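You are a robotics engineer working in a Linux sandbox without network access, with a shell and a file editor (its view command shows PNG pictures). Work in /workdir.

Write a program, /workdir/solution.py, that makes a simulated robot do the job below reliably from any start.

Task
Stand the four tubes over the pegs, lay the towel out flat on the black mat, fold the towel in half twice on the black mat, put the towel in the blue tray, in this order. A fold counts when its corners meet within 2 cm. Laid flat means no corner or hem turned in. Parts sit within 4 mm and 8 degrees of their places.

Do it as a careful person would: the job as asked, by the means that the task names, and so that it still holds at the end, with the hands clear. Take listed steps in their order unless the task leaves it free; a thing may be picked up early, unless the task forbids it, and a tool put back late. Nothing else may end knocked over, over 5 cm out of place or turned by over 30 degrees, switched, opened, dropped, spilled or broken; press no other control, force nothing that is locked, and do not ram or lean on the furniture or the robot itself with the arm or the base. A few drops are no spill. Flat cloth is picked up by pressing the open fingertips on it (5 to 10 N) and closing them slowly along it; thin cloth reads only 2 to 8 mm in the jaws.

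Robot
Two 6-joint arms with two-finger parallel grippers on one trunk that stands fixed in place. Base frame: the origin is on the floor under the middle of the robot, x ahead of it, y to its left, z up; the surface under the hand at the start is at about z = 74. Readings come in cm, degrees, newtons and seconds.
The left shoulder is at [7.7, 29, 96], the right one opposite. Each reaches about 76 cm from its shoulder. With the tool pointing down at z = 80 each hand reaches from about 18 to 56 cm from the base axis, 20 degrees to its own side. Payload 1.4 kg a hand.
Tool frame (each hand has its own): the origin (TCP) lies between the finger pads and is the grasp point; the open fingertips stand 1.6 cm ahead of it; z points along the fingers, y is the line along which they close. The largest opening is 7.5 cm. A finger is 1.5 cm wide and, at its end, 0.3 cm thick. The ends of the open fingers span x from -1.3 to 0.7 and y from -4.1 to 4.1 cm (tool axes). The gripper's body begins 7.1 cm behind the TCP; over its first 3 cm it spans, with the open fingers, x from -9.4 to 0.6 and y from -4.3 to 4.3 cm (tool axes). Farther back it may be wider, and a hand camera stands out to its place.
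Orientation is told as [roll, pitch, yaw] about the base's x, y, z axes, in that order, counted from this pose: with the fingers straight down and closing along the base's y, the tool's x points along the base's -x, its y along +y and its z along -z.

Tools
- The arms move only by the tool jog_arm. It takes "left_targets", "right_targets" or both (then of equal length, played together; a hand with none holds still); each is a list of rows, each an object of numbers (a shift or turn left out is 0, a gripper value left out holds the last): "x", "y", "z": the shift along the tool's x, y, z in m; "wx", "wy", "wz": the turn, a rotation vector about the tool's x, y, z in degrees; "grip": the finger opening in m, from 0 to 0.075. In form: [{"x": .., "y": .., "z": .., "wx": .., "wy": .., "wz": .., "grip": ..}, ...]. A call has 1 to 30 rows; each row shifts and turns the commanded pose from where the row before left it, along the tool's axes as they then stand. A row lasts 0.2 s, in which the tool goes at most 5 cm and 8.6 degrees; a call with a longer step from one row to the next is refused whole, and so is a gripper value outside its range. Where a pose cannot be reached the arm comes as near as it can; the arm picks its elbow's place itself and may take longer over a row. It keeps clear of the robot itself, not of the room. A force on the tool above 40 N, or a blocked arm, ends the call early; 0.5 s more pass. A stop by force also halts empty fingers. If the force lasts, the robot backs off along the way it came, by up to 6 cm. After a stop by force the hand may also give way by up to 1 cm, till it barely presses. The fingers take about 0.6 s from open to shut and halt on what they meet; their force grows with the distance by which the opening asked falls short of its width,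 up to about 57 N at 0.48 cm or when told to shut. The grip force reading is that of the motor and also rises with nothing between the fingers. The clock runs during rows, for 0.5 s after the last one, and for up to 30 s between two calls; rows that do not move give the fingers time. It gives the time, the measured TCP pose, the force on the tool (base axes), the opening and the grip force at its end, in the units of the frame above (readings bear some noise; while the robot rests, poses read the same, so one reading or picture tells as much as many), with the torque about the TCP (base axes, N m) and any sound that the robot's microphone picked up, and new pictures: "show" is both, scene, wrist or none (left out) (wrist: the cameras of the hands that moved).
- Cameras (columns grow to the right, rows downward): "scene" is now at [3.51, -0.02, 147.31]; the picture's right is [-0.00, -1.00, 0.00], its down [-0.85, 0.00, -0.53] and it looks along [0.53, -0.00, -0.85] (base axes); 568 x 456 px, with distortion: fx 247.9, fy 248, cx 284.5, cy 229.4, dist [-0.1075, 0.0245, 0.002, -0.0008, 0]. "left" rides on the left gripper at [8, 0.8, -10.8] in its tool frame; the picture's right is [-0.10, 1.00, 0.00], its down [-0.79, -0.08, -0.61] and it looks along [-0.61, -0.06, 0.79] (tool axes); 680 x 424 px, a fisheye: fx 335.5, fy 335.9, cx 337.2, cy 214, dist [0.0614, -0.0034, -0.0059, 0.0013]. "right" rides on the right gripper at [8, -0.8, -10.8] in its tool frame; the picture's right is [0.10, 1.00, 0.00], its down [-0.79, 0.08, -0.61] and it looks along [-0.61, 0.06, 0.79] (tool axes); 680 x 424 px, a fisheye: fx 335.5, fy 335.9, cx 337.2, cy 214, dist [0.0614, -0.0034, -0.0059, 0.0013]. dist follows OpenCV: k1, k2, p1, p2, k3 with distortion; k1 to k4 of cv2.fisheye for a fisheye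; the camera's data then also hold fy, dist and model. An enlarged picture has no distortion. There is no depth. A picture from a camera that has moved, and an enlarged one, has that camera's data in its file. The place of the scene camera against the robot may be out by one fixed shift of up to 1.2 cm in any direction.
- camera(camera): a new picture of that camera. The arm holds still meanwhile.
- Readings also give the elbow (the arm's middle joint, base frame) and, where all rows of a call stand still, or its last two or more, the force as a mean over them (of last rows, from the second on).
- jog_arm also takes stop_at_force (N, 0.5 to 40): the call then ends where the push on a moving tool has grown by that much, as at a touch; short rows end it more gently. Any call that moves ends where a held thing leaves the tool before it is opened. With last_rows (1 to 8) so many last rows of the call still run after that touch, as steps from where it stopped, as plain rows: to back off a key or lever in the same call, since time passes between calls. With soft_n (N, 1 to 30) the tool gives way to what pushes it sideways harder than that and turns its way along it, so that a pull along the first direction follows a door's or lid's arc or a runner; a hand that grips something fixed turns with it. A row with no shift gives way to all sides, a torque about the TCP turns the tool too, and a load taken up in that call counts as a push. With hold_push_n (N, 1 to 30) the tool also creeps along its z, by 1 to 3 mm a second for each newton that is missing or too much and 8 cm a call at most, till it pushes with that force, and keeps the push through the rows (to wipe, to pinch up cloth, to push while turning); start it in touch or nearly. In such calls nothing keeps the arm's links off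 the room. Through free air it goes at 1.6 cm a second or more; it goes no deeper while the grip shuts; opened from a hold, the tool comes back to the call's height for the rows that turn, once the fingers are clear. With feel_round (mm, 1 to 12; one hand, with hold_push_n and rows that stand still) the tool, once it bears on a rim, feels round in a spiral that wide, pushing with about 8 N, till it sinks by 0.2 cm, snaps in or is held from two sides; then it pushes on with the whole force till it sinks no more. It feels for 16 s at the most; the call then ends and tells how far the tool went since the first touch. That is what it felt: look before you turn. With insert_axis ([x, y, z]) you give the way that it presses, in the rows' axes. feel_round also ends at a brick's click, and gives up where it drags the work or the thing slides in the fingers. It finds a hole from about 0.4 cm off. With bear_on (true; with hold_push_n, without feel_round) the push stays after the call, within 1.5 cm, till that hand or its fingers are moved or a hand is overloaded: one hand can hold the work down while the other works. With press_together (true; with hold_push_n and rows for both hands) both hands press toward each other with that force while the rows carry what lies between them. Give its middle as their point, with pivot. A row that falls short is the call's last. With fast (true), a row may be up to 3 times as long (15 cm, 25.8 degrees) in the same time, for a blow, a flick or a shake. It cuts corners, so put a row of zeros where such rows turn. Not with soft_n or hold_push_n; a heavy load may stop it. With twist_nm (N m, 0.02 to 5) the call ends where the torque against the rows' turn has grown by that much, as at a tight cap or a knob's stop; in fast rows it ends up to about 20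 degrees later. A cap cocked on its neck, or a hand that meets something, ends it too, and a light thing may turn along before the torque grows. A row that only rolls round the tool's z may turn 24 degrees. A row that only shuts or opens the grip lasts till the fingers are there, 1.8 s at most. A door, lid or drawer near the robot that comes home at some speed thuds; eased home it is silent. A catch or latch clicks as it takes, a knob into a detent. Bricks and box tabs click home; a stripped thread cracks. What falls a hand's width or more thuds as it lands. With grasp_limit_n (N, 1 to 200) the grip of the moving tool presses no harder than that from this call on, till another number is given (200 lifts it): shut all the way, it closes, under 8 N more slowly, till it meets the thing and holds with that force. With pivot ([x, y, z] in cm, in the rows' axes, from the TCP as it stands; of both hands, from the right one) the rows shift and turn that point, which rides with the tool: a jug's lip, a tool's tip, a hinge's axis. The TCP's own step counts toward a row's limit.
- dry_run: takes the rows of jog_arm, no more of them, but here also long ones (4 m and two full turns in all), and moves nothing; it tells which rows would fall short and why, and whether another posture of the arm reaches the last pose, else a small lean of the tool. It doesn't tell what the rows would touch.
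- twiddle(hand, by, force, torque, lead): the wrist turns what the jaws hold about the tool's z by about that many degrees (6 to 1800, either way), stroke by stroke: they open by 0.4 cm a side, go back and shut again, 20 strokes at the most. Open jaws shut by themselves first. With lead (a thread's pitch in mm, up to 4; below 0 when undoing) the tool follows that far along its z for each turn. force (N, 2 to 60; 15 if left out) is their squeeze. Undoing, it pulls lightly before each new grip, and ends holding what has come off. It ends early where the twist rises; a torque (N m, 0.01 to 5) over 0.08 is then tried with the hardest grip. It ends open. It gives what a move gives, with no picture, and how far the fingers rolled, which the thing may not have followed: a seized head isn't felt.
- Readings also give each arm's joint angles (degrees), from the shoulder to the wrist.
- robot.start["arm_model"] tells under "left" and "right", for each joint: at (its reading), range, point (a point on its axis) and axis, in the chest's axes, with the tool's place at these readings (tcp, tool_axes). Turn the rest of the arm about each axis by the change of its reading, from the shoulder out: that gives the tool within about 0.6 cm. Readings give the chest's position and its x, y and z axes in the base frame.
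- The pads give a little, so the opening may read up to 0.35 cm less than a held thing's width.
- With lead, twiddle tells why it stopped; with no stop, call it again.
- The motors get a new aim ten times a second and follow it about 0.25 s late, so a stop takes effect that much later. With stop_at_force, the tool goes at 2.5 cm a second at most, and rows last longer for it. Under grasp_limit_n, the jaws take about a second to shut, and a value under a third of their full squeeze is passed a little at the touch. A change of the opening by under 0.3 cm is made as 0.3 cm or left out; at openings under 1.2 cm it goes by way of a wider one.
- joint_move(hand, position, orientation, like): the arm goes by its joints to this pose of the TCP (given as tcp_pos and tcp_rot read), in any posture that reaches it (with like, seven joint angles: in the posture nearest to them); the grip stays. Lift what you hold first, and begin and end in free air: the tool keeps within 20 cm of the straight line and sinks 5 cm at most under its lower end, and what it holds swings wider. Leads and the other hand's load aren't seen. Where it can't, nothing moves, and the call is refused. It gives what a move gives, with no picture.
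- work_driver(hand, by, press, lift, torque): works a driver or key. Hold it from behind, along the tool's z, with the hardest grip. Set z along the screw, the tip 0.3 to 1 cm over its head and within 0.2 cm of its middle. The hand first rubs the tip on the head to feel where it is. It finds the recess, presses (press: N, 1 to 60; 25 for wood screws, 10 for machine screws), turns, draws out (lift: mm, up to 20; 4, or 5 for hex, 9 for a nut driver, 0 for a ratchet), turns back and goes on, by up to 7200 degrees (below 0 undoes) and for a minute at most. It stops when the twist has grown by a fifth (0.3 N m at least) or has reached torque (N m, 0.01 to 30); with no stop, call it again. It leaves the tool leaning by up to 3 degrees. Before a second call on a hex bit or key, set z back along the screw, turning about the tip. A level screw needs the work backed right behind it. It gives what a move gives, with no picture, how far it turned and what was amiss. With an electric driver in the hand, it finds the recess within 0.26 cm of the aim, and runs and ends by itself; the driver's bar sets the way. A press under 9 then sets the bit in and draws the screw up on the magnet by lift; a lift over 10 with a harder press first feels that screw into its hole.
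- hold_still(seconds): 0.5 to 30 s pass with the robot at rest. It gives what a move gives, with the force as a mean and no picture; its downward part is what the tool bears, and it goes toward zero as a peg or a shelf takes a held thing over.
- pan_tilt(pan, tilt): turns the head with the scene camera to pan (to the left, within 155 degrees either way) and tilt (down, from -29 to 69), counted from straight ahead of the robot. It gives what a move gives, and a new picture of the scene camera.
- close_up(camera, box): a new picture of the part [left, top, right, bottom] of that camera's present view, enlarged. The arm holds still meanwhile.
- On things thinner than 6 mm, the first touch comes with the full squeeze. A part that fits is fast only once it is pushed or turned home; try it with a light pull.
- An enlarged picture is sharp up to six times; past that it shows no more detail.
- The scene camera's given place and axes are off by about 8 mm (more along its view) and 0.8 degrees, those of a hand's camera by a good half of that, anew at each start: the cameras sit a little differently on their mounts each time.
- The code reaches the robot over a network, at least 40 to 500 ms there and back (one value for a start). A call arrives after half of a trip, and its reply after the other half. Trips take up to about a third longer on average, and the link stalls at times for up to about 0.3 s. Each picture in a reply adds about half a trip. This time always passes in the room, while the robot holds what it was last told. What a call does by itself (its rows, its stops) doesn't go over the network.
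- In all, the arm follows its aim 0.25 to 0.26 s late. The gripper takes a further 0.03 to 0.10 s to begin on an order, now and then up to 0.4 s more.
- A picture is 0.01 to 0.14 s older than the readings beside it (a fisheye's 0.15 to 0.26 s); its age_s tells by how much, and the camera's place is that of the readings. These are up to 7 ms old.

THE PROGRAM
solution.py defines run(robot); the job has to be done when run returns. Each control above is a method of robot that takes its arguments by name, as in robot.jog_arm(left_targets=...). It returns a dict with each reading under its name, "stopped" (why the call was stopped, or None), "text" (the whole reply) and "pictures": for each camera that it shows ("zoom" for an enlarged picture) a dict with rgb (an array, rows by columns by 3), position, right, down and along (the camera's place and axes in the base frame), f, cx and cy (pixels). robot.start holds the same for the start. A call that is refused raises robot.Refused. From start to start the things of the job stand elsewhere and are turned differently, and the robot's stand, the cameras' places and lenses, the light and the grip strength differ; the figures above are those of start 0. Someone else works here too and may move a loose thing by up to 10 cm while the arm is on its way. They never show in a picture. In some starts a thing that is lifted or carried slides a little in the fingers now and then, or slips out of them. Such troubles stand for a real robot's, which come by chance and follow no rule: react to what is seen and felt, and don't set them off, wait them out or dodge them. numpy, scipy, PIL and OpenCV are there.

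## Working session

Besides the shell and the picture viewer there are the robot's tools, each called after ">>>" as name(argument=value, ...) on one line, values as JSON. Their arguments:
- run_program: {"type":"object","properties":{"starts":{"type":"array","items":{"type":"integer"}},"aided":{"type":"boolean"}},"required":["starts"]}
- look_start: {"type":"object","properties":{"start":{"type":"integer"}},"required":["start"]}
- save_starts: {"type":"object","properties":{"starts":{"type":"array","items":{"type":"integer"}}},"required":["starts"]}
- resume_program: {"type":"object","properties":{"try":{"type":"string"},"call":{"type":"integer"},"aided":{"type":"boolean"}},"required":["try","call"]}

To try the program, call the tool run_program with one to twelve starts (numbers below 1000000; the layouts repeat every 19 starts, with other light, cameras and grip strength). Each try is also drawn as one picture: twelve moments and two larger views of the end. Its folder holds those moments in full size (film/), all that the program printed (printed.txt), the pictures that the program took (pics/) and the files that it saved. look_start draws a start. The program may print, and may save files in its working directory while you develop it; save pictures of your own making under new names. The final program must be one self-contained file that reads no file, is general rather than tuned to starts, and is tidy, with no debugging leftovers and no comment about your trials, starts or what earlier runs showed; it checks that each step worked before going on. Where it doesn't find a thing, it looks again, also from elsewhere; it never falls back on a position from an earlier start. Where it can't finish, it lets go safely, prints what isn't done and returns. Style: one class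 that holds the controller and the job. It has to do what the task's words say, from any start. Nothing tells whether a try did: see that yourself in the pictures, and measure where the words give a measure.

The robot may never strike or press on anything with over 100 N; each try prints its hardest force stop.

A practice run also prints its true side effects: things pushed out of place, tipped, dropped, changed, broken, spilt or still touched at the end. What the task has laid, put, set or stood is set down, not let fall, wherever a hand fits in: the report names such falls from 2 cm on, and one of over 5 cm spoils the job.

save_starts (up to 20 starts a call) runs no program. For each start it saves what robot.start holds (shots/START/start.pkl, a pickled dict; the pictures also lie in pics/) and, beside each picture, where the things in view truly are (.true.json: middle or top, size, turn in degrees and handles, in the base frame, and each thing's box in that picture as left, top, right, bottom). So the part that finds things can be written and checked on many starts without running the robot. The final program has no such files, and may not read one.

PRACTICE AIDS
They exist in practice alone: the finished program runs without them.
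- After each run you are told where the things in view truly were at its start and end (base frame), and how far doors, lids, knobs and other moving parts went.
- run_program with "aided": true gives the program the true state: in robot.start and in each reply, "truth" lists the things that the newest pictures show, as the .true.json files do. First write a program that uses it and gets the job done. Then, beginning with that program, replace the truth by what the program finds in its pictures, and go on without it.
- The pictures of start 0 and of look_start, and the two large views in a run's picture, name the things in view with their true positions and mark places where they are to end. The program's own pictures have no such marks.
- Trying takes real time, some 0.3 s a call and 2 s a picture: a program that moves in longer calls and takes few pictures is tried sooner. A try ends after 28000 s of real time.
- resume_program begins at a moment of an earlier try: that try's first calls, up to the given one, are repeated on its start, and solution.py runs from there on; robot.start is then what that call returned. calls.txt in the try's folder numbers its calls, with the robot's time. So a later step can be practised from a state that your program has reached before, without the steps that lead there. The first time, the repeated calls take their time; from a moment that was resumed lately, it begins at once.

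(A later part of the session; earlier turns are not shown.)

```bash
cd /workdir; cat src/e_tubes_see.py src/f_tubes.py
```

```text
    # ------------------------------------------------------------ seeing the tubes

    def hull(self, view, profile, foot, axis=UP):
        """Pixels on the rings (height, radius) of a round thing."""
        ring = self.level(np.arange(0, 360, 10)) @ Rotation.align_vectors([axis], [UP])[0].as_matrix().T
        return self.project(view, (foot + profile[:, :1, None] * axis + profile[:, 1:, None] * ring).reshape(-1, 3))

    def amber(self, view):
        """How much more amber than blue each pixel is."""
        _, over_red, over_blue = self.tints(view["rgb"])
        return over_blue - over_red

    def fit_round(self, view, shade, profile, foot, axis, doubt):
        """Fit a round thing to the edges at which a shade falls off: its foot, its axis and how much of it was seen.

        doubt tells how far off its position and its two tilts may be.
        """
        square = Rotation.align_vectors([axis], [UP])[0].as_matrix()

        def placed(x):
            return foot + x[:3], square @ self.turn([*x[3:], 0]) @ UP

        per_cm, x = view["f"] / self.length(foot - view["place"][0]), np.zeros(5)
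        colours = np.sqrt(np.moveaxis(cv2.GaussianBlur(view["rgb"], (0, 0), 1), -1, 0) / GREY)
        for reach in (1.2, 0.6, 0.3, 0.15, 0.1):
            pixels = self.hull(view, profile, *placed(x))
            order = cv2.convexHull(pixels.astype(np.float32), returnPoints=False).ravel()
            sides = np.diff(pixels[np.r_[order, order[0]]], axis=0)
            way = np.r_[0, np.cumsum(self.length(sides))]
            side, part = np.divmod(np.interp(np.arange(100) / 100 * way[-1], way, np.arange(len(way))), 1)
            side = side.astype(int)
            out = self.unit(sides[side]) @ [[0, -1], [1, 0]]

            def rim(x):
                corners = self.hull(view, profile, *placed(x))[order]
                return corners[side] + part[:, None] * (np.roll(corners, -1, 0) - corners)[side]

            steps = np.arange(-reach, reach, 0.02) * per_cm
            lines = rim(x)[:, None] + steps[:, None] * out[:, None]
            values = [ndimage.map_coordinates(image, lines.T[::-1], order=1, cval=np.nan).T for image in (shade, *colours)]
            fall, *changes = np.nan_to_num(-ndimage.gaussian_filter1d(values, 1.5, order=1, mode="nearest"))
            if reach < 0.5:
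                fall = np.linalg.norm(changes, axis=0) * np.linspace(0.7, 1.3, len(steps))
            edges, seen = lines[np.arange(100), fall.argmax(1)], fall.max(1) > min(0.025, 0.6 * np.median(fall.max(1)))

            def misses(x):
                miss = ((rim(x) - edges) * out).sum(1)[seen] / per_cm / (reach / 4)
                return np.r_[0.25 * miss / (1 + miss ** 2) ** 0.35, x / doubt]

            x = least_squares(misses, x, method="lm", ftol=1e-4).x
        return *placed(x), np.mean(seen & (np.abs(((rim(x) - edges) * out).sum(1)) < 0.04 * per_cm))

    def fit_tube(self, view, foot, axis=UP, doubt=(1, 1, 0.01, 0.01, 0.01)):
        """Foot, axis and share seen of a tube that is near the given place, or None if there is none."""
        amber = self.amber(view)
        foot, axis, seen = self.fit_round(view, np.clip(amber, 0, 1.3), TUBE, foot, axis, doubt)
        return (foot, axis, seen) if self.share(view, amber > 0.6, foot + np.outer(range(1, 7), axis)) > 0.3 else None

    def fit_peg(self, view, foot, doubt=(1, 1, 0.01, 0.01, 0.01), reach=0.0):
        """The foot of a free peg that is near the given place, sought that far around; None if there is none."""
        blue = -self.amber(view)
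        shifts = np.stack(self.every(*[np.arange(-reach, reach + 0.1, 0.2)] * 2, [0]), -1)
        body = (np.linspace(0.2, 3.3, 6)[:, None, None] * UP + 0.6 * self.level(np.arange(0, 360, 60))).reshape(-1, 3)
        foot = foot + shifts[np.argmax(self.share(view, blue > 0.5, foot + shifts[:, None] + body) - 0.03 * self.length(shifts))]
        foot = self.fit_round(view, np.clip(blue, -0.2, 1), PEG, foot, UP, doubt)[0]
        return foot if self.share(view, blue > 0.5, foot + np.outer([1.3, 2, 2.6, 3.2], UP)) > 0.45 else None

    def find_pegs(self, view):
        """The feet of the four pegs, told from the drainer's white base; none if that is not seen."""
        light, over_red, over_blue = self.tints(view["rgb"])
        table, around = self.table_top(view)
        bright = min(1.3 * np.median(light[table]), 0.93 * light.max())
        white = (light > bright) & (np.abs(over_red) < 0.1) & (np.abs(over_blue) < 0.17)
        base = self.largest(ndimage.binary_opening(white & around, iterations=2))
        if not base.any():
            return []
        points = self.at_height(view, np.argwhere(base)[:, ::-1], BASE_Z - 0.4)[:, :2].astype(np.float32)
        middle, size, yaw = cv2.minAreaRect(points)
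        if not 10 < min(size) <= max(size) < 14.5:
            return []
        return list([*middle, BASE_Z] + PEG_SPACING / np.sqrt(2) * self.level(yaw + np.arange(45, 360, 90)))

    def share(self, view, mask, points):
        """Which share of sets of points a mask covers."""
        pixels = np.moveaxis(self.project(view, points), -1, 0)[::-1]
        return ndimage.map_coordinates(mask.astype(np.float32), pixels, order=1).mean(-1)

    def see_tubes(self):
        """A new look at the bench: how many pegs are covered, the free ones, and the tubes that stand on the table.

        All of them are kept clear of from then on.
        """
        x, y = self.every(np.arange(17, 82, 0.3), self.mat[1] - np.arange(8, 47, 0.3))
        grid = np.c_[x, y, np.full(len(x), TABLE_Z)]
        view = self.close_look(self.overview, np.r_[grid, grid + 8 * UP])
        amber, (_, over_red, over_blue) = self.amber(view), self.tints(view["rgb"])
        brown = ndimage.binary_closing((over_red < -0.22) & (amber > 0.7), iterations=2)
        glass = np.where(brown, 1, np.where(amber > 0.12, 0.45, -1))
        inner = (np.arange(0.8, 6, 1)[:, None, None] * UP + 0.7 * self.level(np.arange(0, 360, 60))).reshape(-1, 3)
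        free, tubes, obstacles = [], [], []

        def explain(foot):
            foot = (self.fit_tube(view, foot) or [foot])[0]
            hull = cv2.convexHull(self.hull(view, TUBE + [0, 0.15], foot).astype(np.int32))
            cv2.fillConvexPoly(glass, hull, 0.4)
            obstacles.append((*foot[:2], TUBE[0, 1], foot[2] + TUBE[-1, 0]))
            return foot

        for spot in self.find_pegs(view):
            foot = self.fit_peg(view, spot)
            if foot is not None:
                free.append(foot)
                obstacles.append((*foot[:2], PEG[0, 1], BASE_Z + PEG[-1, 0]))
            elif self.share(view, brown, spot + inner[6:]) > 0.5:
                explain(spot)
        covered = len(obstacles) - len(free)
        grid = grid[self.share(view, brown, grid[:, None] + 2 * UP) * self.share(view, self.table_top(view)[1], grid[:, None]) > 0]
        for _ in range(4 if free and len(grid) else 0):
            beyond = self.share(view, glass, grid[:, None] + np.outer([-2.8, 9.3], UP))
            score = self.share(view, glass, grid[:, None] + inner) - 0.05 * beyond
            if score.max() > 0.56:
                tubes.append(explain(grid[score.argmax()]))
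        if covered == 4 or free and tubes:
            self.obstacles = obstacles
        return dict(covered=covered, pegs=free, tubes=tubes)

    # ---------------------------------------------------------- handling the tubes

    def tube_grip(self, hand, tube, peg):
        """How to hold a tube so that there is room both where it stands and at its peg.

        Gives a cost, how high the tube is gripped, and the tool's axes at both places.
        """
        height, lean, heading = np.meshgrid((3.8, 4.5, 5.2), range(-30, 61, 5), range(-120, 121, 10), indexing="ij")
        frames, costs = self.axes(heading, lean), []
        for foot in (tube, peg):
            bearing, low = self.bearing(hand, foot), foot + height[..., None] * UP
            room = np.minimum(self.room(hand, (low, frames)), self.room(hand, (low + 6 * UP + 0.5 * self.level(bearing), frames)))
            costs.append(0.1 * np.abs(heading - bearing) + 0.15 * np.abs(lean - 25) + 3 * height + 20 * np.maximum(ROOM - room, 0))
        total = costs[0].min(-1) + costs[1].min(-1)
        best = np.unravel_index(total.argmin(), total.shape)
        return total[best], height[best][0], *(frames[best][cost[best].argmin()] for cost in costs)

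    def wrist_look(self, hand, foot, height):
        """An enlarged picture, from the hand, of what stands that high on a point."""
        return self.close_look(self.look(hand), foot + np.stack(self.every((-2.5, 2.5), (-2.5, 2.5), (-0.5, height)), -1))

    def holds_tube(self, hand):
        return abs(self.now[hand + "_width"] - 2 * TUBE[0, 1]) < 0.5

    def held_tube(self, hand):
        """Foot and axis of the tube in the hand."""
        p, frame = self.pose(hand)
        return p + frame @ self.tube[0], frame @ self.tube[1]

    def note_tube(self, hand, foot, axis):
        p, frame = self.pose(hand)
        self.tube = (foot - p) @ frame, axis @ frame

    def review_tube(self, hand, view):
        """See how the tube sits in the fingers now: it may have slid or swung."""
        (p, frame), (foot, axis), fits = self.pose(hand), self.tube, []
        for slid, swung in ((0, 0), (1.2, 0), (2.4, 0), (-1.2, 0), (0, 13), (0, 26), (0, -13), (0, -26)):
            axes = frame @ self.about(1, swung)
            fit = self.fit_tube(view, p + axes @ (foot - slid * axis), axes @ axis, (0.3, 0.3, 1, 2, 2))
            if fit is not None:
                fits.append((fit[2] - 0.04 * bool(slid) - 0.08 * bool(swung), *fit[:2]))
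        if fits:
            self.note_tube(hand, *max(fits, key=lambda fit: fit[0])[1:])

    def upright(self, foot, frame):
        """The pose, near the given axes, that stands the held tube on a point."""
        frame = Rotation.align_vectors([UP], [frame @ self.tube[1]])[0].as_matrix() @ frame
        return foot - frame @ self.tube[0], frame

    def take_tube(self, hand, foot, height, frame):
        """Look at a tube from the hand and grip it; True if it is then held."""
        self.sweep({hand: (foot + 15 * UP, frame)}, grip=5)
        self.move(hand, (foot + 11 * UP, frame))
        fit = self.fit_tube(self.wrist_look(hand, foot, 7), foot, doubt=(0.5, 0.5, 0.5, 0.01, 0.01))
        if fit is None or fit[2] < 0.2:
            return False
        for above, step in ((9, 2), (height, 1.2)):
            self.move(hand, (fit[0] + above * UP, frame), step=step)
            self.settle(hand)
        self.grip({hand: 0})
        self.note_tube(hand, fit[0], UP)
        self.tube[0][1] = 0
        return self.holds_tube(hand)

    def carry_tube(self, hand, foot, frame):
        """Lift the held tube over all that stands on the table and bring it above a point."""
        top = max(obstacle[3] for obstacle in self.obstacles) + 3.5
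        self.move(hand, self.upright(np.r_[self.held_tube(hand)[0][:2], top], self.aim(hand)[1]), step=2)
        self.sweep({hand: self.upright(np.r_[foot[:2], top], frame)})
        self.call("hold_still", seconds=0.5)
        if not self.holds_tube(hand):
            raise Blocked("the tube slipped out of the fingers")
        self.review_tube(hand, self.wrist_look(hand, self.held_tube(hand)[0] - 2 * UP, 9))

    def seat_tube(self, hand, peg, frame):
        """Line the held tube up with a peg and lower it; True if the peg is then well inside it."""
        lean = np.degrees(np.arcsin(-frame[2, 0]))
        in_sight = np.interp(lean, (40, 58), (6, 4.8)) * UP + np.interp(lean, (-25, 20), (4, 0)) * np.cross(frame[:, 1], UP)
        circling = 0.4 * self.level(np.arange(16) * 45) + np.linspace(2.8, 1.3, 16)[:, None] * UP
        for _ in range(3):
            self.move(hand, self.upright(peg + in_sight, frame), step=1.2)
            self.settle(hand, within=0.3)
            view = self.wrist_look(hand, peg, 14)
            peg = self.fit_peg(view, peg, (1, 1, 0.4, 0.01, 0.01), 2)
            if peg is None:
                return False
            self.review_tube(hand, view)
            aim = peg - PEG_BIAS * self.unit(peg - view["place"][0])
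            self.move(hand, self.upright(aim + 4.5 * UP, frame), step=0.6)
            self.settle(hand, within=0.15)
            self.move(hand, *(self.upright(aim + shift, frame) for shift in (2.8 * UP, *circling, UP, -0.5 * UP)), step=0.6)
            self.review_tube(hand, self.wrist_look(hand, peg, 9))
            off = self.held_tube(hand)[0] - peg
            if off[2] < 2.2 and self.length(off[:2]) < 1.2:
                return True
            self.move(hand, self.upright(peg + 5 * UP, frame), step=1.2)
        return False

    def leave_tube(self, hand):
        """Open the fingers and take them up off the tube."""
        p, frame = self.aim(hand)
        self.grip({hand: 4.2})
        self.move(hand, (p + 7 * UP, frame), step=1.5)
        self.tube = None

    def move_tube(self, hand, tube, peg, height, taking, setting):
        """Stand a tube over a peg, or, failing that, back where it was."""
        try:
            if self.take_tube(hand, tube, height, taking):
                self.carry_tube(hand, peg, setting)
                if self.seat_tube(hand, peg, setting):
                    self.leave_tube(hand)
        except Blocked as trouble:
            print("with a tube:", trouble)
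        for _ in range(3):
            with contextlib.suppress(Blocked):
                if self.holds_tube(hand):
                    self.carry_tube(hand, tube, taking)
                    self.move(hand, self.upright(tube + 2 * UP, taking), step=2)
                    self.move(hand, self.upright(tube - 0.5 * UP, taking), step=0.7)
                if self.tube is not None:
                    self.leave_tube(hand)
                return

    def draw_drainer(self, hand, peg, tubes):
        """Draw the drainer a little toward the arm by its nearest peg, but not into a tube."""
        _, height, frame, _ = self.tube_grip(hand, peg - 2 * UP, peg - 2 * UP)
        p = peg + (height - 2) * UP
        way = np.clip(self.length(peg - tubes).min() - 6.5, 0, 3.5) * self.level(self.bearing(hand, peg))
        self.sweep({hand: (p + 9 * UP, frame)}, grip=4.2)
        self.move(hand, (p + 4 * UP, frame), (p, frame), step=1.2)
        self.grip({hand: 0})
        self.move(hand, (p - way, frame), step=0.5)
        self.leave_tube(hand)

    def stand_tubes(self, hand="right"):
        """Put tubes on the pegs, the farthest peg first, till all four are seen to be covered."""
        self.squeeze([hand], 40)
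        drawn = False
        for _ in range(12):
            self.park(hand)
            bench = self.see_tubes()
            if bench["covered"] < 4 and not (bench["pegs"] and bench["tubes"]):
                p, frame = self.parked(hand)
                self.sweep({hand: (p - 12 * LEFT, frame)})
                self.call("hold_still", seconds=0.5)
                bench = self.see_tubes()
            if bench["covered"] == 4:
                self.squeeze([hand], 200)
                return
            if not (bench["pegs"] and bench["tubes"]):
                continue
            pegs = sorted(bench["pegs"], key=lambda peg: self.length(peg - ARM_BASE[hand]))
            elbow = self.joints_for(hand, (pegs[-1] + 9 * UP, self.axes(self.bearing(hand, pegs[-1]), 55)))[2]
            if elbow < JOINT_LOW[2] + 6 and not drawn:
                self.draw_drainer(hand, pegs[0], bench["tubes"])
                drawn = True
                continue
            grips = [(*self.tube_grip(hand, tube, pegs[-1]), tube) for tube in bench["tubes"]]
            _, *grip, tube = min(grips, key=lambda grip: grip[0] - 0.05 * grip[-1][0])
            self.move_tube(hand, tube, pegs[-1], *grip)
        raise Unfinished("not all of the tubes stand over pegs")
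```

```bash
cd /workdir; cat src/g_cloth_see.py
```

```text
    # ------------------------------------------------------------ seeing the towel

    def plan_view(self, view, middle, half, z=MAT_Z):
        """A picture laid onto the level z as seen from above: rows along x, columns along y."""
        x, y = (middle[i] + np.arange(-half[i], half[i], CELL) for i in (0, 1))
        grid = np.stack([*np.meshgrid(x, y, indexing="ij"), np.full((len(x), len(y)), z)], -1)
        rgb = cv2.remap(view["rgb"], self.project(view, grid).astype(np.float32), None, cv2.INTER_CUBIC)
        return rgb, grid

    def cloth(self, rgb, dark):
        """Where a picture in which the mat is that dark shows the towel's white or red, and how red it is."""
        light, over_red, over_blue = self.tints(rgb, 0.8)
        pale = (light > 1.8 * dark) & (over_red + over_blue < 0.22) & (over_blue > -0.2) & (over_red < 0.12)
        red = (over_red < -0.15) & (over_blue < 0.25) & (light * np.exp(-over_red) > 1.4 * dark)
        cloth = ndimage.binary_fill_holes(ndimage.binary_closing(ndimage.binary_opening(pale | red), iterations=2))
        white = np.percentile(-over_red[cloth], 30) if cloth.any() else 0
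        return cloth, np.where(cloth, -over_red - white, 0)

    @staticmethod
    def sample(plan, image, points):
        """The values that an image of a plan view has at points."""
        cells = (np.asarray(points)[..., :2] - plan["grid"][0, 0, :2]) / CELL
        return ndimage.map_coordinates(image, np.moveaxis(cells, -1, 0), order=1, output=float, cval=-9)

    def towel_plan(self, view, middle, half, z, dark=None):
        """The towel, lying at about the height z, as seen from above; dark is the mat's brightness, if it is not in view."""
        rgb, grid = self.plan_view(view, middle, half, z)
        cloth, red = self.cloth(rgb, dark or np.percentile(rgb[50:-50, 50:-50, 1], 20) + 4)
        for x, y, *_ in self.obstacles:
            cloth &= self.length(grid[..., :2] - [x, y]) > 5.5
        cloth = self.largest(cloth)
        inside = CELL * (ndimage.distance_transform_edt(cloth) - ndimage.distance_transform_edt(~cloth))
        plan = dict(rgb=rgb, grid=grid, cloth=cloth, red=red * cloth, inside=inside, area=cloth.sum() * CELL ** 2)
        return dict(plan, crossings=self.crossings(plan))

    def crossings(self, plan):
        """The crossings of the red stripes: each one's point and the directions of its two stripes."""
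        red = ndimage.gaussian_filter(plan["red"], 0.15 / CELL)
        peaks = (red == ndimage.maximum_filter(red, round(1.5 / CELL))) & (red > 0.45)
        headings = np.arange(0, 180, 3)
        arms = np.r_[-1.5:-0.6:0.2, 0.7:1.6:0.2][:, None, None] * self.level(headings)
        square = np.abs(np.abs(headings[:, None] - headings) - 90)
        found = []
        for point in plan["grid"][peaks]:
            stripe = np.minimum(self.sample(plan, plan["red"], point + arms), 0.3).mean(0)
            pair = np.argmax(np.where(square < 35, stripe[:, None] + stripe - 2e-5 * square ** 2, -1))
            found.append((point, self.level(headings[list(divmod(pair, len(headings)))])))
        return found

    def hems(self, plan, point, directions):
        """How far the cloth goes on from a point in some directions; 9 where that is more than a check."""
        steps = np.arange(0, CHECK, 0.05)
        outside = self.sample(plan, plan["inside"], point + steps[:, None, None] * directions) < 0
        return np.where(outside.any(0), steps[outside.argmax(0)], 9)

    def corners(self, plan):
        """The towel's corners that lie open on the mat, told from the ends of folds by their stripes.

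        Each has its tip, the directions of its two edges, a doubt, and how much of the tip is missing.
        """
        found = []
        for (point, stripes), signs in itertools.product(plan["crossings"], itertools.product((1, -1), repeat=2)):
            edges = stripes * np.array(signs)[:, None]
            hems = self.hems(plan, point, -edges)
            tip = point - hems @ edges
            rim = self.sample(plan, plan["inside"], tip + np.arange(1, 6)[:, None, None] * edges)
            missing = -self.sample(plan, plan["inside"], [tip])[0]
            doubt = (3 * np.abs(hems - np.clip(hems, *HEM)).sum() + 2 * max(3.6 - hems.sum(), 0)
                     + 2 * abs(edges[0] @ edges[1]) + 3 * np.minimum(np.abs(rim), 1).mean() + max(missing, 0))
            if doubt < 3:
                found.append(dict(tip=tip, edges=edges, doubt=doubt, missing=missing))
        found.sort(key=lambda corner: corner["doubt"])
        return [corner for i, corner in enumerate(found)
                if all(self.length(corner["tip"] - better["tip"]) > 2 for better in found[:i])]

    def margins(self, plan):
        """How far the outermost stripes of the spread towel are from its SIDES."""
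        hems = np.array([self.hems(plan, point, SIDES) for point, _ in plan["crossings"]]).reshape(-1, 4)
        return np.array([np.median(side[side < HEM[1] + 0.6]) if (side < HEM[1] + 0.6).any() else 0 for side in hems.T])

    def top_corner(self, plan, outward, margins):
        """Where a corner of the uppermost layer would lie if it were pressed flat, and how much of that was seen.

        outward are the directions out over its two edges, and margins those of these edges.  Each of the
        four crossings that are nearest to the corner tells where it is.
        """
        checks, weights = np.array([[0, 0], [1, 0], [0, 1], [1, 1]]), np.array([0.55, 0.18, 0.18, 0.09])
        tips = []
        for point, stripes in plan["crossings"]:
            along = outward @ stripes.T
            ways = self.unit((stripes * np.sign(along)[..., None])[[0, 1], np.abs(along).argmax(1)] + outward)
            tips.append(point * [1, 1, 0] + MAT_Z * UP + (margins + CHECK * checks - 0.1) @ ways)
        tips, weights = np.reshape(tips, (-1, 3)), np.tile(weights, len(tips))
        votes = weights * (self.length(tips[:, None] - tips) < 1.6)
        seen = votes.sum(1)
        tips = votes @ tips / seen[:, None]
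        likely = ((votes > 0).sum(1) > 1) & (self.sample(plan, plan["inside"], tips) > np.where(seen > 0.5, -2.3, -1.8))
        if not likely.any():
            return np.full(3, np.nan), 0
        best = np.argmax(np.where(likely, tips @ outward.sum(0) + 2.5 * seen, -np.inf))
        return tips[best], seen[best]

    def top_checks(self, plan, outward, margins):
        """How unevenly the two by three crossings of the twice folded towel's uppermost layer lie, and these crossings.

        They are counted from its free corner; crossings of lower layers lie too far from the folds.
        """
        points, fits = np.reshape([point for point, _ in plan["crossings"]], (-1, 3)), [(9, None)]
        for first in points:
            checks, misses = np.tile(first, (2, 3, 1)), []
            for row, column in list(np.ndindex(2, 3))[1:]:
                before, way = (checks[row, column - 1], outward[1]) if column else (first, outward[0])
                guess = before - (CHECK - 0.2) * way
                checks[row, column] = point = points[self.length(points - guess).argmin()]
                misses.append(abs(self.length(point - before) - CHECK) + 0.3 * self.length(point - guess))
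            folds = np.percentile(plan["grid"][plan["cloth"]] @ outward.T, 3, axis=0)
            size = checks.mean((0, 1)) @ outward.T - folds + [CHECK / 2, CHECK] + margins + 1
            fits.append((np.mean(misses) + 0.3 * self.length(size - np.flip(TOWEL) / 2), checks))
        return min(fits, key=lambda fit: fit[0])

    def hem_seen(self, plan, point, ways, margin):
        """How far the uppermost layer goes on from a crossing along the first of two ways, till its shadow begins."""
        steps = np.arange(0.3, margin + 0.6, 0.05)
        lines = point + steps[:, None, None] * ways[0] + np.arange(-2, 0.5, 0.1)[:, None] * ways[1]
        light = np.log(self.sample(plan, plan["rgb"][..., 0], lines).clip(1))
        fall = -np.median(ndimage.gaussian_filter1d(light, 1.5, axis=0, order=1), axis=1)
        shadow = (fall > 0.014) & (steps > 0.6)
        return min(steps[shadow.argmax()] + 0.1, margin) if shadow.any() else margin

    def packet(self, plan, outward, margins):
        """The free corners of the twice folded towel: the uppermost one, then those that stick out; and its unevenness."""
        uneven, checks = self.top_checks(plan, outward, margins)
        if checks is None:
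            return np.full((3, 3), np.nan), uneven
        ways = self.unit(self.unit(checks[0, 0] - [checks[1, 0], checks[0, 1]]) + 0.3 * outward)
        tucked = max(margins[0] - self.hem_seen(plan, checks[0, 0], ways, margins[0]) - 0.3, 0)
        tip = checks[0, 0] + (margins + [-0.05 - 2.2 * tucked, 0.25]) @ ways
        filled = np.where(plan["cloth"], ndimage.gaussian_filter(plan["cloth"].astype(float), 0.5 / CELL), 1)
        pointed = plan["grid"][(filled == ndimage.minimum_filter(filled, 9)) & (filled < 0.385)]
        return np.array([tip, self.farthest(plan, outward.sum(0))["tip"], *pointed[self.length(pointed - tip) < 5]]), uneven

    def farthest(self, plan, direction):
        """The towel's farthest point in a direction, told like a corner."""
        points = plan["grid"][plan["cloth"]]
        tip = points[np.argmax(points @ direction)]
        inward = self.heading(points[self.length(points - tip) < 3.5].mean(0) - tip)
        return dict(tip=tip, edges=self.level(inward + np.array([45, -45])), doubt=4, missing=0)

    def tips(self, plan):
        """The open corners, and the other points that stick out."""
        found = list(plan["corners"])
        for direction in self.level(np.arange(0, 360, 45)):
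            tip = self.farthest(plan, direction)
            if all(self.length(tip["tip"] - known["tip"]) > 4 for known in found):
                found.append(tip)
        return found

    def see_towel(self, z=MAT_Z + 0.3):
        """A new look at the mat and the table beyond it: their plan view, with the towel's open corners."""
        middle, half = self.mat[:2] + [3, 0], self.mat[3:] + [6, 2.5]
        view = self.close_look(self.overview, [*middle, z] + np.stack(self.every((-1, 1), (-1, 1), [0]), -1) * [*half, 0])
        plan = self.towel_plan(view, middle, half, z)
        return dict(plan, corners=self.corners(plan))

    def spread(self, plan):
        """If the towel lies open and square to the mat: its CORNERS, how much of each tip is missing, and its margins."""
        if plan["area"] < 0.95 * AREA:
            return None
        margins = self.margins(plan)
        corners = np.array([self.top_corner(plan, SIDES[sides], margins[sides])[0] for sides in CORNERS])
        sides = np.r_[corners[::2, 1] - corners[1::2, 1] - TOWEL[0], corners[2:, 0] - corners[:2, 0] - TOWEL[1]]
        if not np.all(np.abs(sides) < 1.5):
            return None
        return dict(corners=corners, missing=-self.sample(plan, plan["inside"], corners), margins=margins, area=plan["area"])

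    def well_placed(self, towel, leeway):
        """Whether the open towel lies on the mat and in reach.

        It is a little out of square, and should lean to the right: the second fold takes that back.
        """
        corners = towel["corners"]
        off_mat = np.abs((corners[:, :2] - self.mat[:2]) @ self.about(2, self.mat[2])[:2, :2]) - self.mat[3:]
        lean = (corners[2:] - corners[:2]).mean(0) @ self.unit((corners[::2] - corners[1::2]).sum(0))
        in_reach = NEAREST - leeway < corners[:, 0].min() and corners[:, 0].max() < FARTHEST + 2 * leeway
        return off_mat.max() < leeway - 0.1 and in_reach and lean < 0.2 + leeway ** 2

    def lies_flat(self, towel, leeway):
        """Whether no corner or hem of the open towel is turned in."""
        return (towel["missing"] - [0.85, 0.85, 0.65, 0.65]).max() < 0.5 * leeway and towel["area"] > (0.98 - 0.01 * leeway) * AREA

    def heap_in(self, view):
        """The middle of the heaped towel, known by its red stripes; None if a picture does not show it."""
        rgb, grid = self.plan_view(view, self.mat[:2] + [5, 13], (24, 37), TABLE_Z + 2.5)
        stripes = ndimage.binary_opening(self.cloth(rgb, GREY)[1] > 0.1) & (grid[..., 1] < self.wall)
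        patch = self.largest(ndimage.distance_transform_edt(~stripes) < 2.5 / CELL) & stripes
        return np.percentile(grid[patch], (2, 98), axis=0).mean(0) if patch.sum() * CELL ** 2 > 12 else None

    def find_heap(self):
        """Look for the towel all over the table, with the left arm out of the way in one way after another."""
        table = np.stack(self.every(self.mat[0] + np.array([-20, 30]), self.mat[1] + np.array([-25, 50]), [TABLE_Z]), -1)
        for shift in ([0, 4, 10], [8, -30, 6], [0, 0, 0]):
            heap = self.heap_in(self.close_look(self.overview, table))
            if heap is not None:
                return heap
            self.sweep({"left": (self.parked("left")[0] + shift, self.parked("left")[1])})
        raise Unfinished("the towel was not found")

    def fit_tray(self, view):
        """The middle of the tray's floor and the direction of its length; None if too little of its blue is seen."""
        rgb, grid = (image[::3, ::3] for image in self.plan_view(view, (45, self.mat[1] + 5), (35, 55), TRAY_RIM))
        signs = (self.tints(rgb)[2] < -0.25).astype(np.float32) - self.table_and_grey(rgb)[0]
        patch, fits = np.stack(np.meshgrid(*[np.arange(-18, 18.1, 3 * CELL)] * 2, indexing="ij"), -1), []
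        for heading in range(0, 180, 2):
            out = (np.abs(patch @ self.about(2, heading)[:2, :2]) - TRAY - 0.3).max(-1)
            score = cv2.filter2D(signs, -1, np.where(out < 0, 1.0, -1.0 * (out < 1.5)), borderType=cv2.BORDER_CONSTANT)
            fits.append((score.max() * (3 * CELL) ** 2, heading, grid.reshape(-1, 3)[score.argmax()]))
        score, heading, middle = max(fits, key=lambda fit: fit[0])
        return (np.r_[middle[:2], TRAY_FLOOR], self.level(heading)) if score > 150 else None

    def find_tray(self):
        """Look for the tray from the head, then from the left hand, till it is seen."""
        tray = self.fit_tray(self.look("scene"))
        for x in (30, 42):
            if tray is None:
                self.sweep({"left": (np.array([x, self.mat[1] + 25, TABLE_Z + 24]), self.axes())}, grip=7.5)
                self.call("hold_still", seconds=0.5)
                tray = self.fit_tray(self.look("left")) or self.fit_tray(self.look("scene"))
        if tray is None:
            raise Unfinished("the tray was not found")
        return tray

    def see_from_hand(self, hand, middle, half, z):
        """The plan view of the towel about a point, as a hand's camera sees it from above."""
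        spot = np.r_[middle[:2], TABLE_Z + 17]
        self.sweep({hand: self.easy(hand, spot, self.axes(), self.at_tip(spot, self.axes()))}, grip=7.5)
        self.call("hold_still", seconds=0.5)
        return self.towel_plan(self.look(hand), middle, half, z, GREY)
```

```bash
cd /workdir; cat src/h_cloth.py
```

```text
    # ---------------------------------------------------------- handling the towel

    def hold(self, hand, edge, inward, deep, out, dip=1.5, offs=(0, -10, 10), other=None, edges=None, via=()):
        """How to pinch the cloth at a point of its edge: one fingertip lands that deep inward, the other that far out.

        dip is the tilt that lets both touch, and offs are the turns that the pinch may have.  edges, at a
        corner, are the directions of the edge that is to be stretched between the hands and of the other one.
        via are points to which the fingertips are to go later, without that tilt.
        """
        off, flip, lean = self.every(offs, (90, -90), range(-30, 61, 10))
        heading = self.heading(inward) + off
        inward, plain = self.level(heading), self.axes(heading + flip, lean)
        frames = Rotation.from_rotvec(dip * np.cross(inward, UP), degrees=True).as_matrix() @ plain
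        tips = np.r_[edge[:2], MAT_Z + (deep + out) / 2 * np.radians(dip - 1.5)] + (deep - out) / 2 * inward
        cost = 0.3 * np.abs(lean) + 0.4 * np.abs(off) - 12 * self.level(heading + flip) @ self.level(self.bearing(hand, edge))
        if edges is not None:
            cost += 30 * (frames[..., 0] @ (edges[0] - edges[1]) > 0)
        for point in via:
            cost += 3 * np.maximum(ROOM - self.room(hand, self.at_tip(point, plain)), 0)
        i, room = self.best(hand, [tips, tips + 6 * UP], frames, cost, other)
        tab = None if edges is None else edges @ self.turn(90 * np.cross(inward[i], UP)) @ frames[i]
        return dict(tip=tips[i], frame=frames[i], plain=plain[i], room=room, opening=deep + out, inward=inward[i], tab=tab)

    def corner_hold(self, hand, corner, toward=None, other=None, bite=1.3):
        """How to pinch a corner; toward is the direction of its edge to the other hand, if that is known."""
        edges = corner["edges"]
        spot = corner["tip"] + bite * edges.sum(0)
        if toward is None:
            return self.hold(hand, spot, edges.sum(0), 1.3, bite + 1.4, offs=range(-45, 46, 15), other=other)
        edges = edges[np.argsort(-edges @ toward)]
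        offs = np.arange(0, 91, 15) * np.cross(edges[1], edges[0])[2]
        return self.hold(hand, spot, edges[1], 1.3, bite + 1.4, offs=offs, other=other, edges=edges)

    def press(self, holds, force):
        """Set the open fingertips down and press them on."""
        def above(height):
            return {hand: self.at_tip(hold["tip"] + height * UP, hold["frame"]) for hand, hold in holds.items()}

        self.sweep(above(6), grip=max(hold["opening"] for hold in holds.values()))
        self.glide({hand: [pose] for hand, pose in above(1.4).items()}, step=2.5)
        self.settle(*holds, within=0.25, tries=3)
        self.glide({hand: [pose] for hand, pose in above(0).items()}, step=0.7)
        self.follow({hand: [self.goal[hand]] for hand in holds}, forces=dict.fromkeys(holds, -force * UP))

    def pinch(self, holds, force=10.0):
        """Press the open fingertips down and close them slowly along the cloth."""
        self.press(holds, force)
        openings = np.r_[np.arange(max(hold["opening"] for hold in holds.values()) - 0.33, 0.8, -0.33), 0, 0]
        try:
            self.send({hand: [self.sent[hand]] * len(openings) for hand in holds}, dict.fromkeys(holds, openings))
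        except Blocked:  # cloth that shifts between the closing fingers is taken for lost
            self.grip(dict.fromkeys(holds, 0))
        self.tabs.update({hand: hold["tab"] for hand, hold in holds.items()})

    def slide(self, holds, ways, openings, force, push):
        """Press the fingers on and slide them along short ways (hand: vector) while they go through the openings.

        push is the first guess of the force that this takes; it is corrected by how far they get, and they
        press harder if they come off the cloth.
        """
        self.press(holds, force)
        along = {hand: self.unit(way * [1, 1, 0]) for hand, way in ways.items()}
        tips = {hand: hold["tip"] + (self.tip(hand) - hold["tip"]) @ along[hand] * along[hand] for hand, hold in holds.items()}
        touch = {hand: self.tip(hand)[2] - tips[hand][2] for hand in holds}
        pushes, presses = dict.fromkeys(holds, push), dict.fromkeys(holds, force)
        for opening in openings:
            tips = {hand: tip + ways[hand] / len(openings) for hand, tip in tips.items()}
            paths = {hand: [self.joints_for(hand, self.at_tip(tips[hand], hold["frame"]))] for hand, hold in holds.items()}
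            forces = {hand: pushes[hand] * along[hand] - presses[hand] * UP for hand in holds}
            try:
                self.follow(paths, dict.fromkeys(holds, opening), forces=forces)
            except Blocked:  # cloth that shifts between the fingers is taken for lost
                self.follow(paths, dict.fromkeys(holds, opening), forces=forces)
            for hand in holds:
                short = tips[hand] - self.tip(hand)
                pushes[hand] = np.clip(pushes[hand] + 3 * short @ along[hand], -force, 2 * force)
                presses[hand] = min(presses[hand] + 4 * max(-short[2] - touch[hand] - 0.2, 0), 2 * force)
                self.trace(hand, short @ along[hand], -short[2], touch[hand], presses[hand])
        self.follow({hand: [self.joints_for(hand, self.at_tip(self.tip(hand), hold["frame"]))] for hand, hold in holds.items()})

    def gather(self, holds, force=5.0):
        """Pinch an edge without shifting the cloth: the inner finger stays put, and the outer one sweeps the edge up."""
        opening = max(hold["opening"] for hold in holds.values())
        self.slide(holds, {hand: (opening - 0.6) / 2 * hold["inward"] for hand, hold in holds.items()},
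                   np.r_[np.linspace(opening, 0.6, int(2 * opening))[1:-1], 0], force, 0.55 * force)
        self.tabs.update({hand: hold["tab"] for hand, hold in holds.items()})

    def smooth(self, strokes, reach, dip=3.5, force=5.0):
        """Hold the cloth down with one finger and stroke it flat with the other (hand: spot and direction)."""
        holds = {hand: self.hold(hand, spot, -out, 0, 0.6, -dip, offs=(0, -15, 15)) for hand, (spot, out) in strokes.items()}
        for hand, hold in holds.items():
            hold["tip"][2] = strokes[hand][0][2]
        self.slide(holds, {hand: (reach - 0.6) / 2 * (np.radians(dip) * UP - hold["inward"]) for hand, hold in holds.items()},
                   np.linspace(0.6, reach, int(reach) + 1)[1:], force, 0.3 * force)
        self.rise(*holds)

    def drag(self, shifts, force=4.0):
        """Shift the uppermost layer of cloth with a fingertip (hand: spot and shift), and park."""
        holds = {hand: self.hold(hand, spot, shift, 0.3, 0.3, offs=range(-90, 91, 15)) for hand, (spot, shift) in shifts.items()}
        for hand, hold in holds.items():
            hold["tip"][2] = shifts[hand][0][2]
        self.slide(holds, {hand: shift for hand, (_, shift) in shifts.items()}, [0.6] * 4, force, 0.5 * force)
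        self.rise(*holds)
        self.park(*holds)

    def pat(self, hems):
        """Press hems flat (hand: a point of the hem and the direction out over it)."""
        holds = {hand: self.hold(hand, point, -out, 1.4, -0.4, offs=(0, -15, 15)) for hand, (point, out) in hems.items()}
        self.press(holds, 8)
        self.rise(*holds)

    def rise(self, *hands):
        """Take the fingers straight up off the cloth."""
        self.glide({hand: [(self.aim(hand)[0] + height * UP, self.aim(hand)[1]) for height in (0.5, 1.5, 5)] for hand in hands}, 2)

    def smooth_corners(self, corners, height):
        """Stroke near corners (hand: where the tip belongs) out along their diagonals, and park."""
        outward = {hand: self.unit(SIDE[hand] * LEFT - AHEAD) for hand in corners}
        self.smooth({hand: (tip - 4.6 * outward[hand] + height * UP, outward[hand]) for hand, tip in corners.items()}, 4.6)
        self.pat({hand: (tip - 0.2 * outward[hand], outward[hand]) for hand, tip in corners.items()})
        self.park(*corners)

    def lift(self, holds, height=2.0):
        """Lift what was pinched a little; True if all hands then hold cloth."""
        self.glide({hand: [self.at_tip(self.tip(hand) + height * UP, hold["frame"])] for hand, hold in holds.items()}, step=1.5)
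        return all(map(self.holding, holds))

    def holding(self, hand):
        return hand in self.tabs and 0.05 < self.now[hand + "_width"] < 2.4

    def lead_tips(self, ways, step=3.5, berth=ROOM):
        """Lead fingertips through points with axes near to wanted ones (hand: list of both)."""
        poses = {hand: [self.aim(hand)] for hand in ways}
        for stage in zip(*ways.values()):
            at = {hand: self.at_tip(tip, poses[hand][-1][1]) for hand, (tip, _) in zip(ways, stage)}
            for hand, (tip, frame) in zip(ways, stage):
                at[hand] = self.easy(hand, tip, frame, poses[hand][-1], at.get(OTHER[hand]), berth)
                poses[hand].append(at[hand])
        self.glide({hand: poses[hand][1:] for hand in ways}, step)

    def let_go(self, outward, low=0.4, fall=0.3):
        """Open the fingers a little and stroke the pinched edges flat, outward (hand: direction), and park.

        The strokes end that low, and begin by fall higher.
        """
        self.grip(dict.fromkeys(outward, 1.5))
        ways = {}
        for hand, out in outward.items():
            start, frame = np.r_[self.tip(hand)[:2], MAT_Z], self.aim(hand)[1]
            strokes = ((0.4, low + fall), (1.5, low + 0.7 * fall), (2.5, low + 0.2 * fall), (3.7, low), (4, 3.5))
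            ways[hand] = [(start + far * out + height * UP, frame) for far, height in strokes]
        self.lead_tips(ways, step=1.4)
        self.shed(*outward)

    def shed(self, *hands):
        """Open the fingers wide and raise them, pointing down, so that no cloth stays on them; then park."""
        ways = {}
        for hand in hands:
            self.tabs.pop(hand, None)
            frame = self.aim(hand)[1]
            upright = Rotation.align_vectors([-UP], [frame[:, 2]])[0].as_matrix() @ frame
            ways[hand] = [(np.r_[np.clip(self.tip(hand)[:2], [29, -99], [54, 99]), MAT_Z + 15], upright)]
        self.grip(dict.fromkeys(hands, 4.5))
        self.lead_tips(ways)
        self.park(*hands)

    def put_down(self):
        """After a mishap: lower what is still held onto the mat, let go of it and park."""
        for hand in sorted(HANDS, key=self.holding):
            if self.holding(hand) and self.tip(hand)[2] > MAT_Z + 4:
                with contextlib.suppress(Blocked):
                    self.carry({held: [[*self.mat[:2], MAT_Z + 2.5] + 12 * SIDE[held] * LEFT]
                                for held in filter(self.holding, HANDS)}, 0)
            for _ in range(3):
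                with contextlib.suppress(Blocked):
                    self.grip({hand: 3})
                    self.rise(hand)
                    self.shed(hand)
                    break

    # --------------------------------------------------------- spreading the towel

    def carry(self, ways, tilts, yaw=0.0, step=3.5):
        """Lead the fingertips through points (hand: list), the cloth leaving the jaws tilted that far toward a yaw."""
        def axes(hand, tilt):
            tab = self.tabs[hand]
            if tab is None:
                tab = np.array([[0, -SIDE[hand] * 0.87, 0.5], [0, SIDE[hand] * 0.5, 0.87]])
            sheet = np.array([-SIDE[hand] * LEFT, -UP]) @ (self.about(2, yaw) @ self.about(1, -tilt)).T
            return Rotation.align_vectors(sheet, tab)[0].as_matrix()

        self.lead_tips({hand: [(tip, axes(hand, tilt)) for tip, tilt in zip(tips, np.broadcast_to(tilts, len(tips)))]
                        for hand, tips in ways.items()}, step, 2 * ROOM)

    def span(self):
        return self.length(self.tip("left") - self.tip("right"))

    def abreast(self, middles, width, yaw=0.0):
        """Ways for both hands, that far apart, about a way of the middle between them."""
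        return {hand: np.array(middles) + SIDE[hand] * width / 2 * self.level(yaw + 90) for hand in HANDS}

    def home(self):
        """Where the middle of the spread towel belongs: on the mat, and in good reach."""
        return np.array([np.clip(43, self.mat[0] - 4, self.mat[0] + 3.5), np.clip(3.5, self.mat[1] - 1, self.mat[1] + 2), MAT_Z])

    def hang(self):
        """Lift the cloth that both hands hold clear of the mat and stretch it; gives the length between them."""
        width = np.clip(self.span() - 3, 17, 27)
        top = np.array([52, self.home()[1], MAT_Z + TOWEL[0] + 4])
        self.carry({hand: [self.tip(hand) + 14 * UP, way[0]] for hand, way in self.abreast([top], width).items()}, (0, 20))
        while width - self.span() < 1.2 and width < 44 and all(map(self.holding, HANDS)):
            width += 2
            self.carry(self.abreast([top], width), 20, step=1)
        return self.span()

    def lay(self, width):
        """Fling the cloth that hangs from both hands onto the mat, toward the robot, and let go.

        Held by a short edge it is laid askew, which brings a long edge into reach.
        """
        near, depth, yaw = self.home() + (2.2 - TOWEL[1] / 2 - self.drift) * AHEAD, TOWEL[1], 0
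        if width < 27:
            near, depth, yaw = np.array([34, self.mat[1] - 6, MAT_Z]), TOWEL[0] - 2, 25
        away = self.level(yaw)
        self.carry(self.abreast([near + (depth + 3) * away + (depth + 4) * UP], width, yaw), 20, yaw)
        self.call("hold_still", seconds=0.5)
        way = near + np.outer([0.9, 0.62, 0.32, 0.05], (depth + 3) * away) + np.outer([1.03, 0.75, 0.38, 0.11], depth * UP)
        self.carry(self.abreast(way, width, yaw), 30, yaw, FLING)
        self.carry(self.abreast([near + 1.5 * UP], width, yaw), 40, yaw, 1.5)
        self.let_go({hand: self.level(yaw + 180 - 30 * SIDE[hand]) for hand in HANDS}, fall=0.1)

    def trail(self, hand):
        """Let the cloth hang from one hand, fling it onto the mat toward that hand's side, and let go."""
        way = np.array([[0, -12, 38], [0, -9, 35], [0, 0, 26], [0, 10, 16], [0, 16, 7], [0, 18, 2]]) * [1, SIDE[hand], 1]
        way = way + [min(self.mat[0] + 2, 45), self.mat[1], MAT_Z]
        self.tabs[hand] = None
        self.carry({hand: [np.r_[self.tip(hand)[:2], way[0, 2] - 6], way[0]]}, 30)
        self.call("hold_still", seconds=0.5)
        self.carry({hand: way[1:-1]}, 30, step=FLING)
        self.carry({hand: way[-1:]}, 10, step=1.5)
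        self.let_go({hand: SIDE[hand] * LEFT}, low=1.0)

    def fetch_towel(self):
        """Grip the heaped towel wherever it lies, deeper till the fingers hold some of it, and trail it onto the mat."""
        heap = self.find_heap()
        hand = "left" if heap[1] > 0 else "right"
        for _ in range(2):
            spot = np.r_[np.maximum(heap[:2] + [-2, 0] + self.dice.uniform(-2, 2, 2), [26, -99]), TABLE_Z + 0.8]
            heading, lean = self.every(self.bearing(hand, spot) + np.array([0, -20, 20]), range(0, 61, 10))
            frames = self.axes(heading, lean)
            frame = frames[self.best(hand, [spot, spot + 10 * UP], frames, 0.3 * lean + 0.1 * np.abs(heading - heading[0]))[0]]
            self.sweep({hand: self.at_tip(spot + 7 * UP - 7 * frame[:, 2], frame)}, grip=7.5)
            seen = self.heap_in(self.look(hand))
            if seen is None or self.length(seen - heap) < 5:
                break
            heap = seen
        self.tabs[hand] = None
        for height in (1.6, 0.7):
            self.move(hand, *(self.at_tip(spot + above * UP, frame) for above in (6, height + 2.5)), step=2, grip=2.5)
            self.settle(hand)
            self.move(hand, self.at_tip(spot + height * UP, frame), step=1.5)
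            self.grip({hand: 0})
            if self.now[hand + "_width"] > 0.13:
                break
        else:
            self.pinch({hand: dict(tip=spot - 0.3 * UP, frame=frame, opening=4, tab=None)}, 8)
        self.move(hand, self.at_tip(spot + 11 * UP, frame))
        if not self.holding(hand):
            raise Blocked("the fingers got no hold of the towel")
        self.trail(hand)

    def pair(self, plan, bite, stalls):
        """Holds for both hands at the two tips that promise most: best the ends of a long edge.

        The more often laying anew has led no further (stalls), the more it counts that they are true corners.
        """
        pairs = []
        for left, right in itertools.permutations(self.tips(plan), 2):
            apart, toward = self.length(right["tip"] - left["tip"]), self.unit(right["tip"] - left["tip"])
            edge = min((left["edges"] @ toward).max(), (-right["edges"] @ toward).max()) > 0.87
            long = TOWEL[0] - 5 < apart < TOWEL[0] + 1.5
            cost = ((left["doubt"] + right["doubt"] + self.dice.uniform(0, 1)) * (1 + 0.7 * stalls) - 2 * edge - long * (1 + 3 * edge)
                    + 0.3 * max(22 - apart, 0) + toward[1] - 0.03 * (left["tip"][0] + right["tip"][0]))
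            if apart > 15 and toward[1] < 0.3:
                pairs.append((cost, left, right, toward if edge else None))
        for _, left, right, toward in sorted(pairs, key=lambda pair: pair[0]):
            first = self.corner_hold("left", left, toward, bite=bite)
            second = self.corner_hold("right", right, None if toward is None else -toward,
                                      self.at_tip(first["tip"], first["frame"]), bite)
            if min(first["room"], second["room"]) > 0.5:
                return {"left": first, "right": second}
        return {}

    def single(self, plan, bite):
        """A hold for one hand at the surest of the tips that are in reach."""
        for tip in self.tips(plan):
            hand = "left" if tip["tip"][1] > -3 else "right"
            hold = self.corner_hold(hand, tip, bite=bite)
            if hold["room"] > 0.5:
                return {hand: hold}
        return {}

    def lay_anew(self, plan, misses, stalls):
        """Pick the towel up by two tips, or else by one, and lay it down again; False if the fingers missed it.

        misses tells how often in a row that has happened, and stalls how often it has led no further.
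        """
        holds, bite = {}, 1.3 + 0.4 * (misses % 3)
        if plan["area"] > 150 and misses < 4:
            holds = stalls < STALLS and self.pair(plan, bite, stalls) or self.single(plan, bite)
        if not holds:
            self.fetch_towel()
            return True
        self.pinch(holds)
        if not self.lift(holds) and (misses < 2 or not any(map(self.holding, HANDS))):
            self.let_go({hand: -hold["inward"] for hand, hold in holds.items()}, low=0.6)
            return False
        width = self.hang() if all(map(self.holding, HANDS)) else None
        if all(map(self.holding, HANDS)):
            self.lay(width - 0.3)
            return True
        for hand in filter(self.holding, HANDS):
            if OTHER[hand] in holds:
                self.tabs.pop(OTHER[hand])
                self.grip({OTHER[hand]: 3.5})
                self.rise(OTHER[hand])
                self.park(OTHER[hand])
            self.trail(hand)
            return True
        raise Blocked("the towel slipped out of the fingers")

    def spread_towel(self, anew):
        """Lay the towel anew, and stroke its curled corners out, till it is seen to lie flat on the mat.

        With anew it is laid at least once.
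        """
        misses = stalls = largest = 0
        for passes in range(PASSES):
            try:
                self.see_tubes()
                plan = self.see_towel()
                towel, leeway = self.spread(plan), passes / PASSES
                if towel and passes and not misses:
                    self.drift = np.clip(self.drift + 0.5 * (towel["corners"][:, 0].mean() - self.home()[0]), -1.5, 1.5)
                    curled = {hand: tip for hand, tip, missing in zip(HANDS, towel["corners"], towel["missing"])
                              if missing > 0.6 and tip[0] > NEAREST - 1}
                    if curled:
                        self.smooth_corners(curled, 0)
                        plan = self.see_towel()
                        towel = self.spread(plan)
                if towel and (passes or not anew) and self.well_placed(towel, leeway) and self.lies_flat(towel, leeway):
                    return towel
                stalls = stalls + 1 if plan["area"] < min(1.05 * largest, 0.95 * AREA) and stalls < STALLS else 0
                largest = largest if stalls else plan["area"]
                misses = 0 if self.lay_anew(plan, misses, stalls) else misses + 1
            except Blocked as trouble:
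                print("while spreading the towel:", trouble)
                self.put_down()
                misses += 1
        raise Unfinished("the towel would not lie flat")
```

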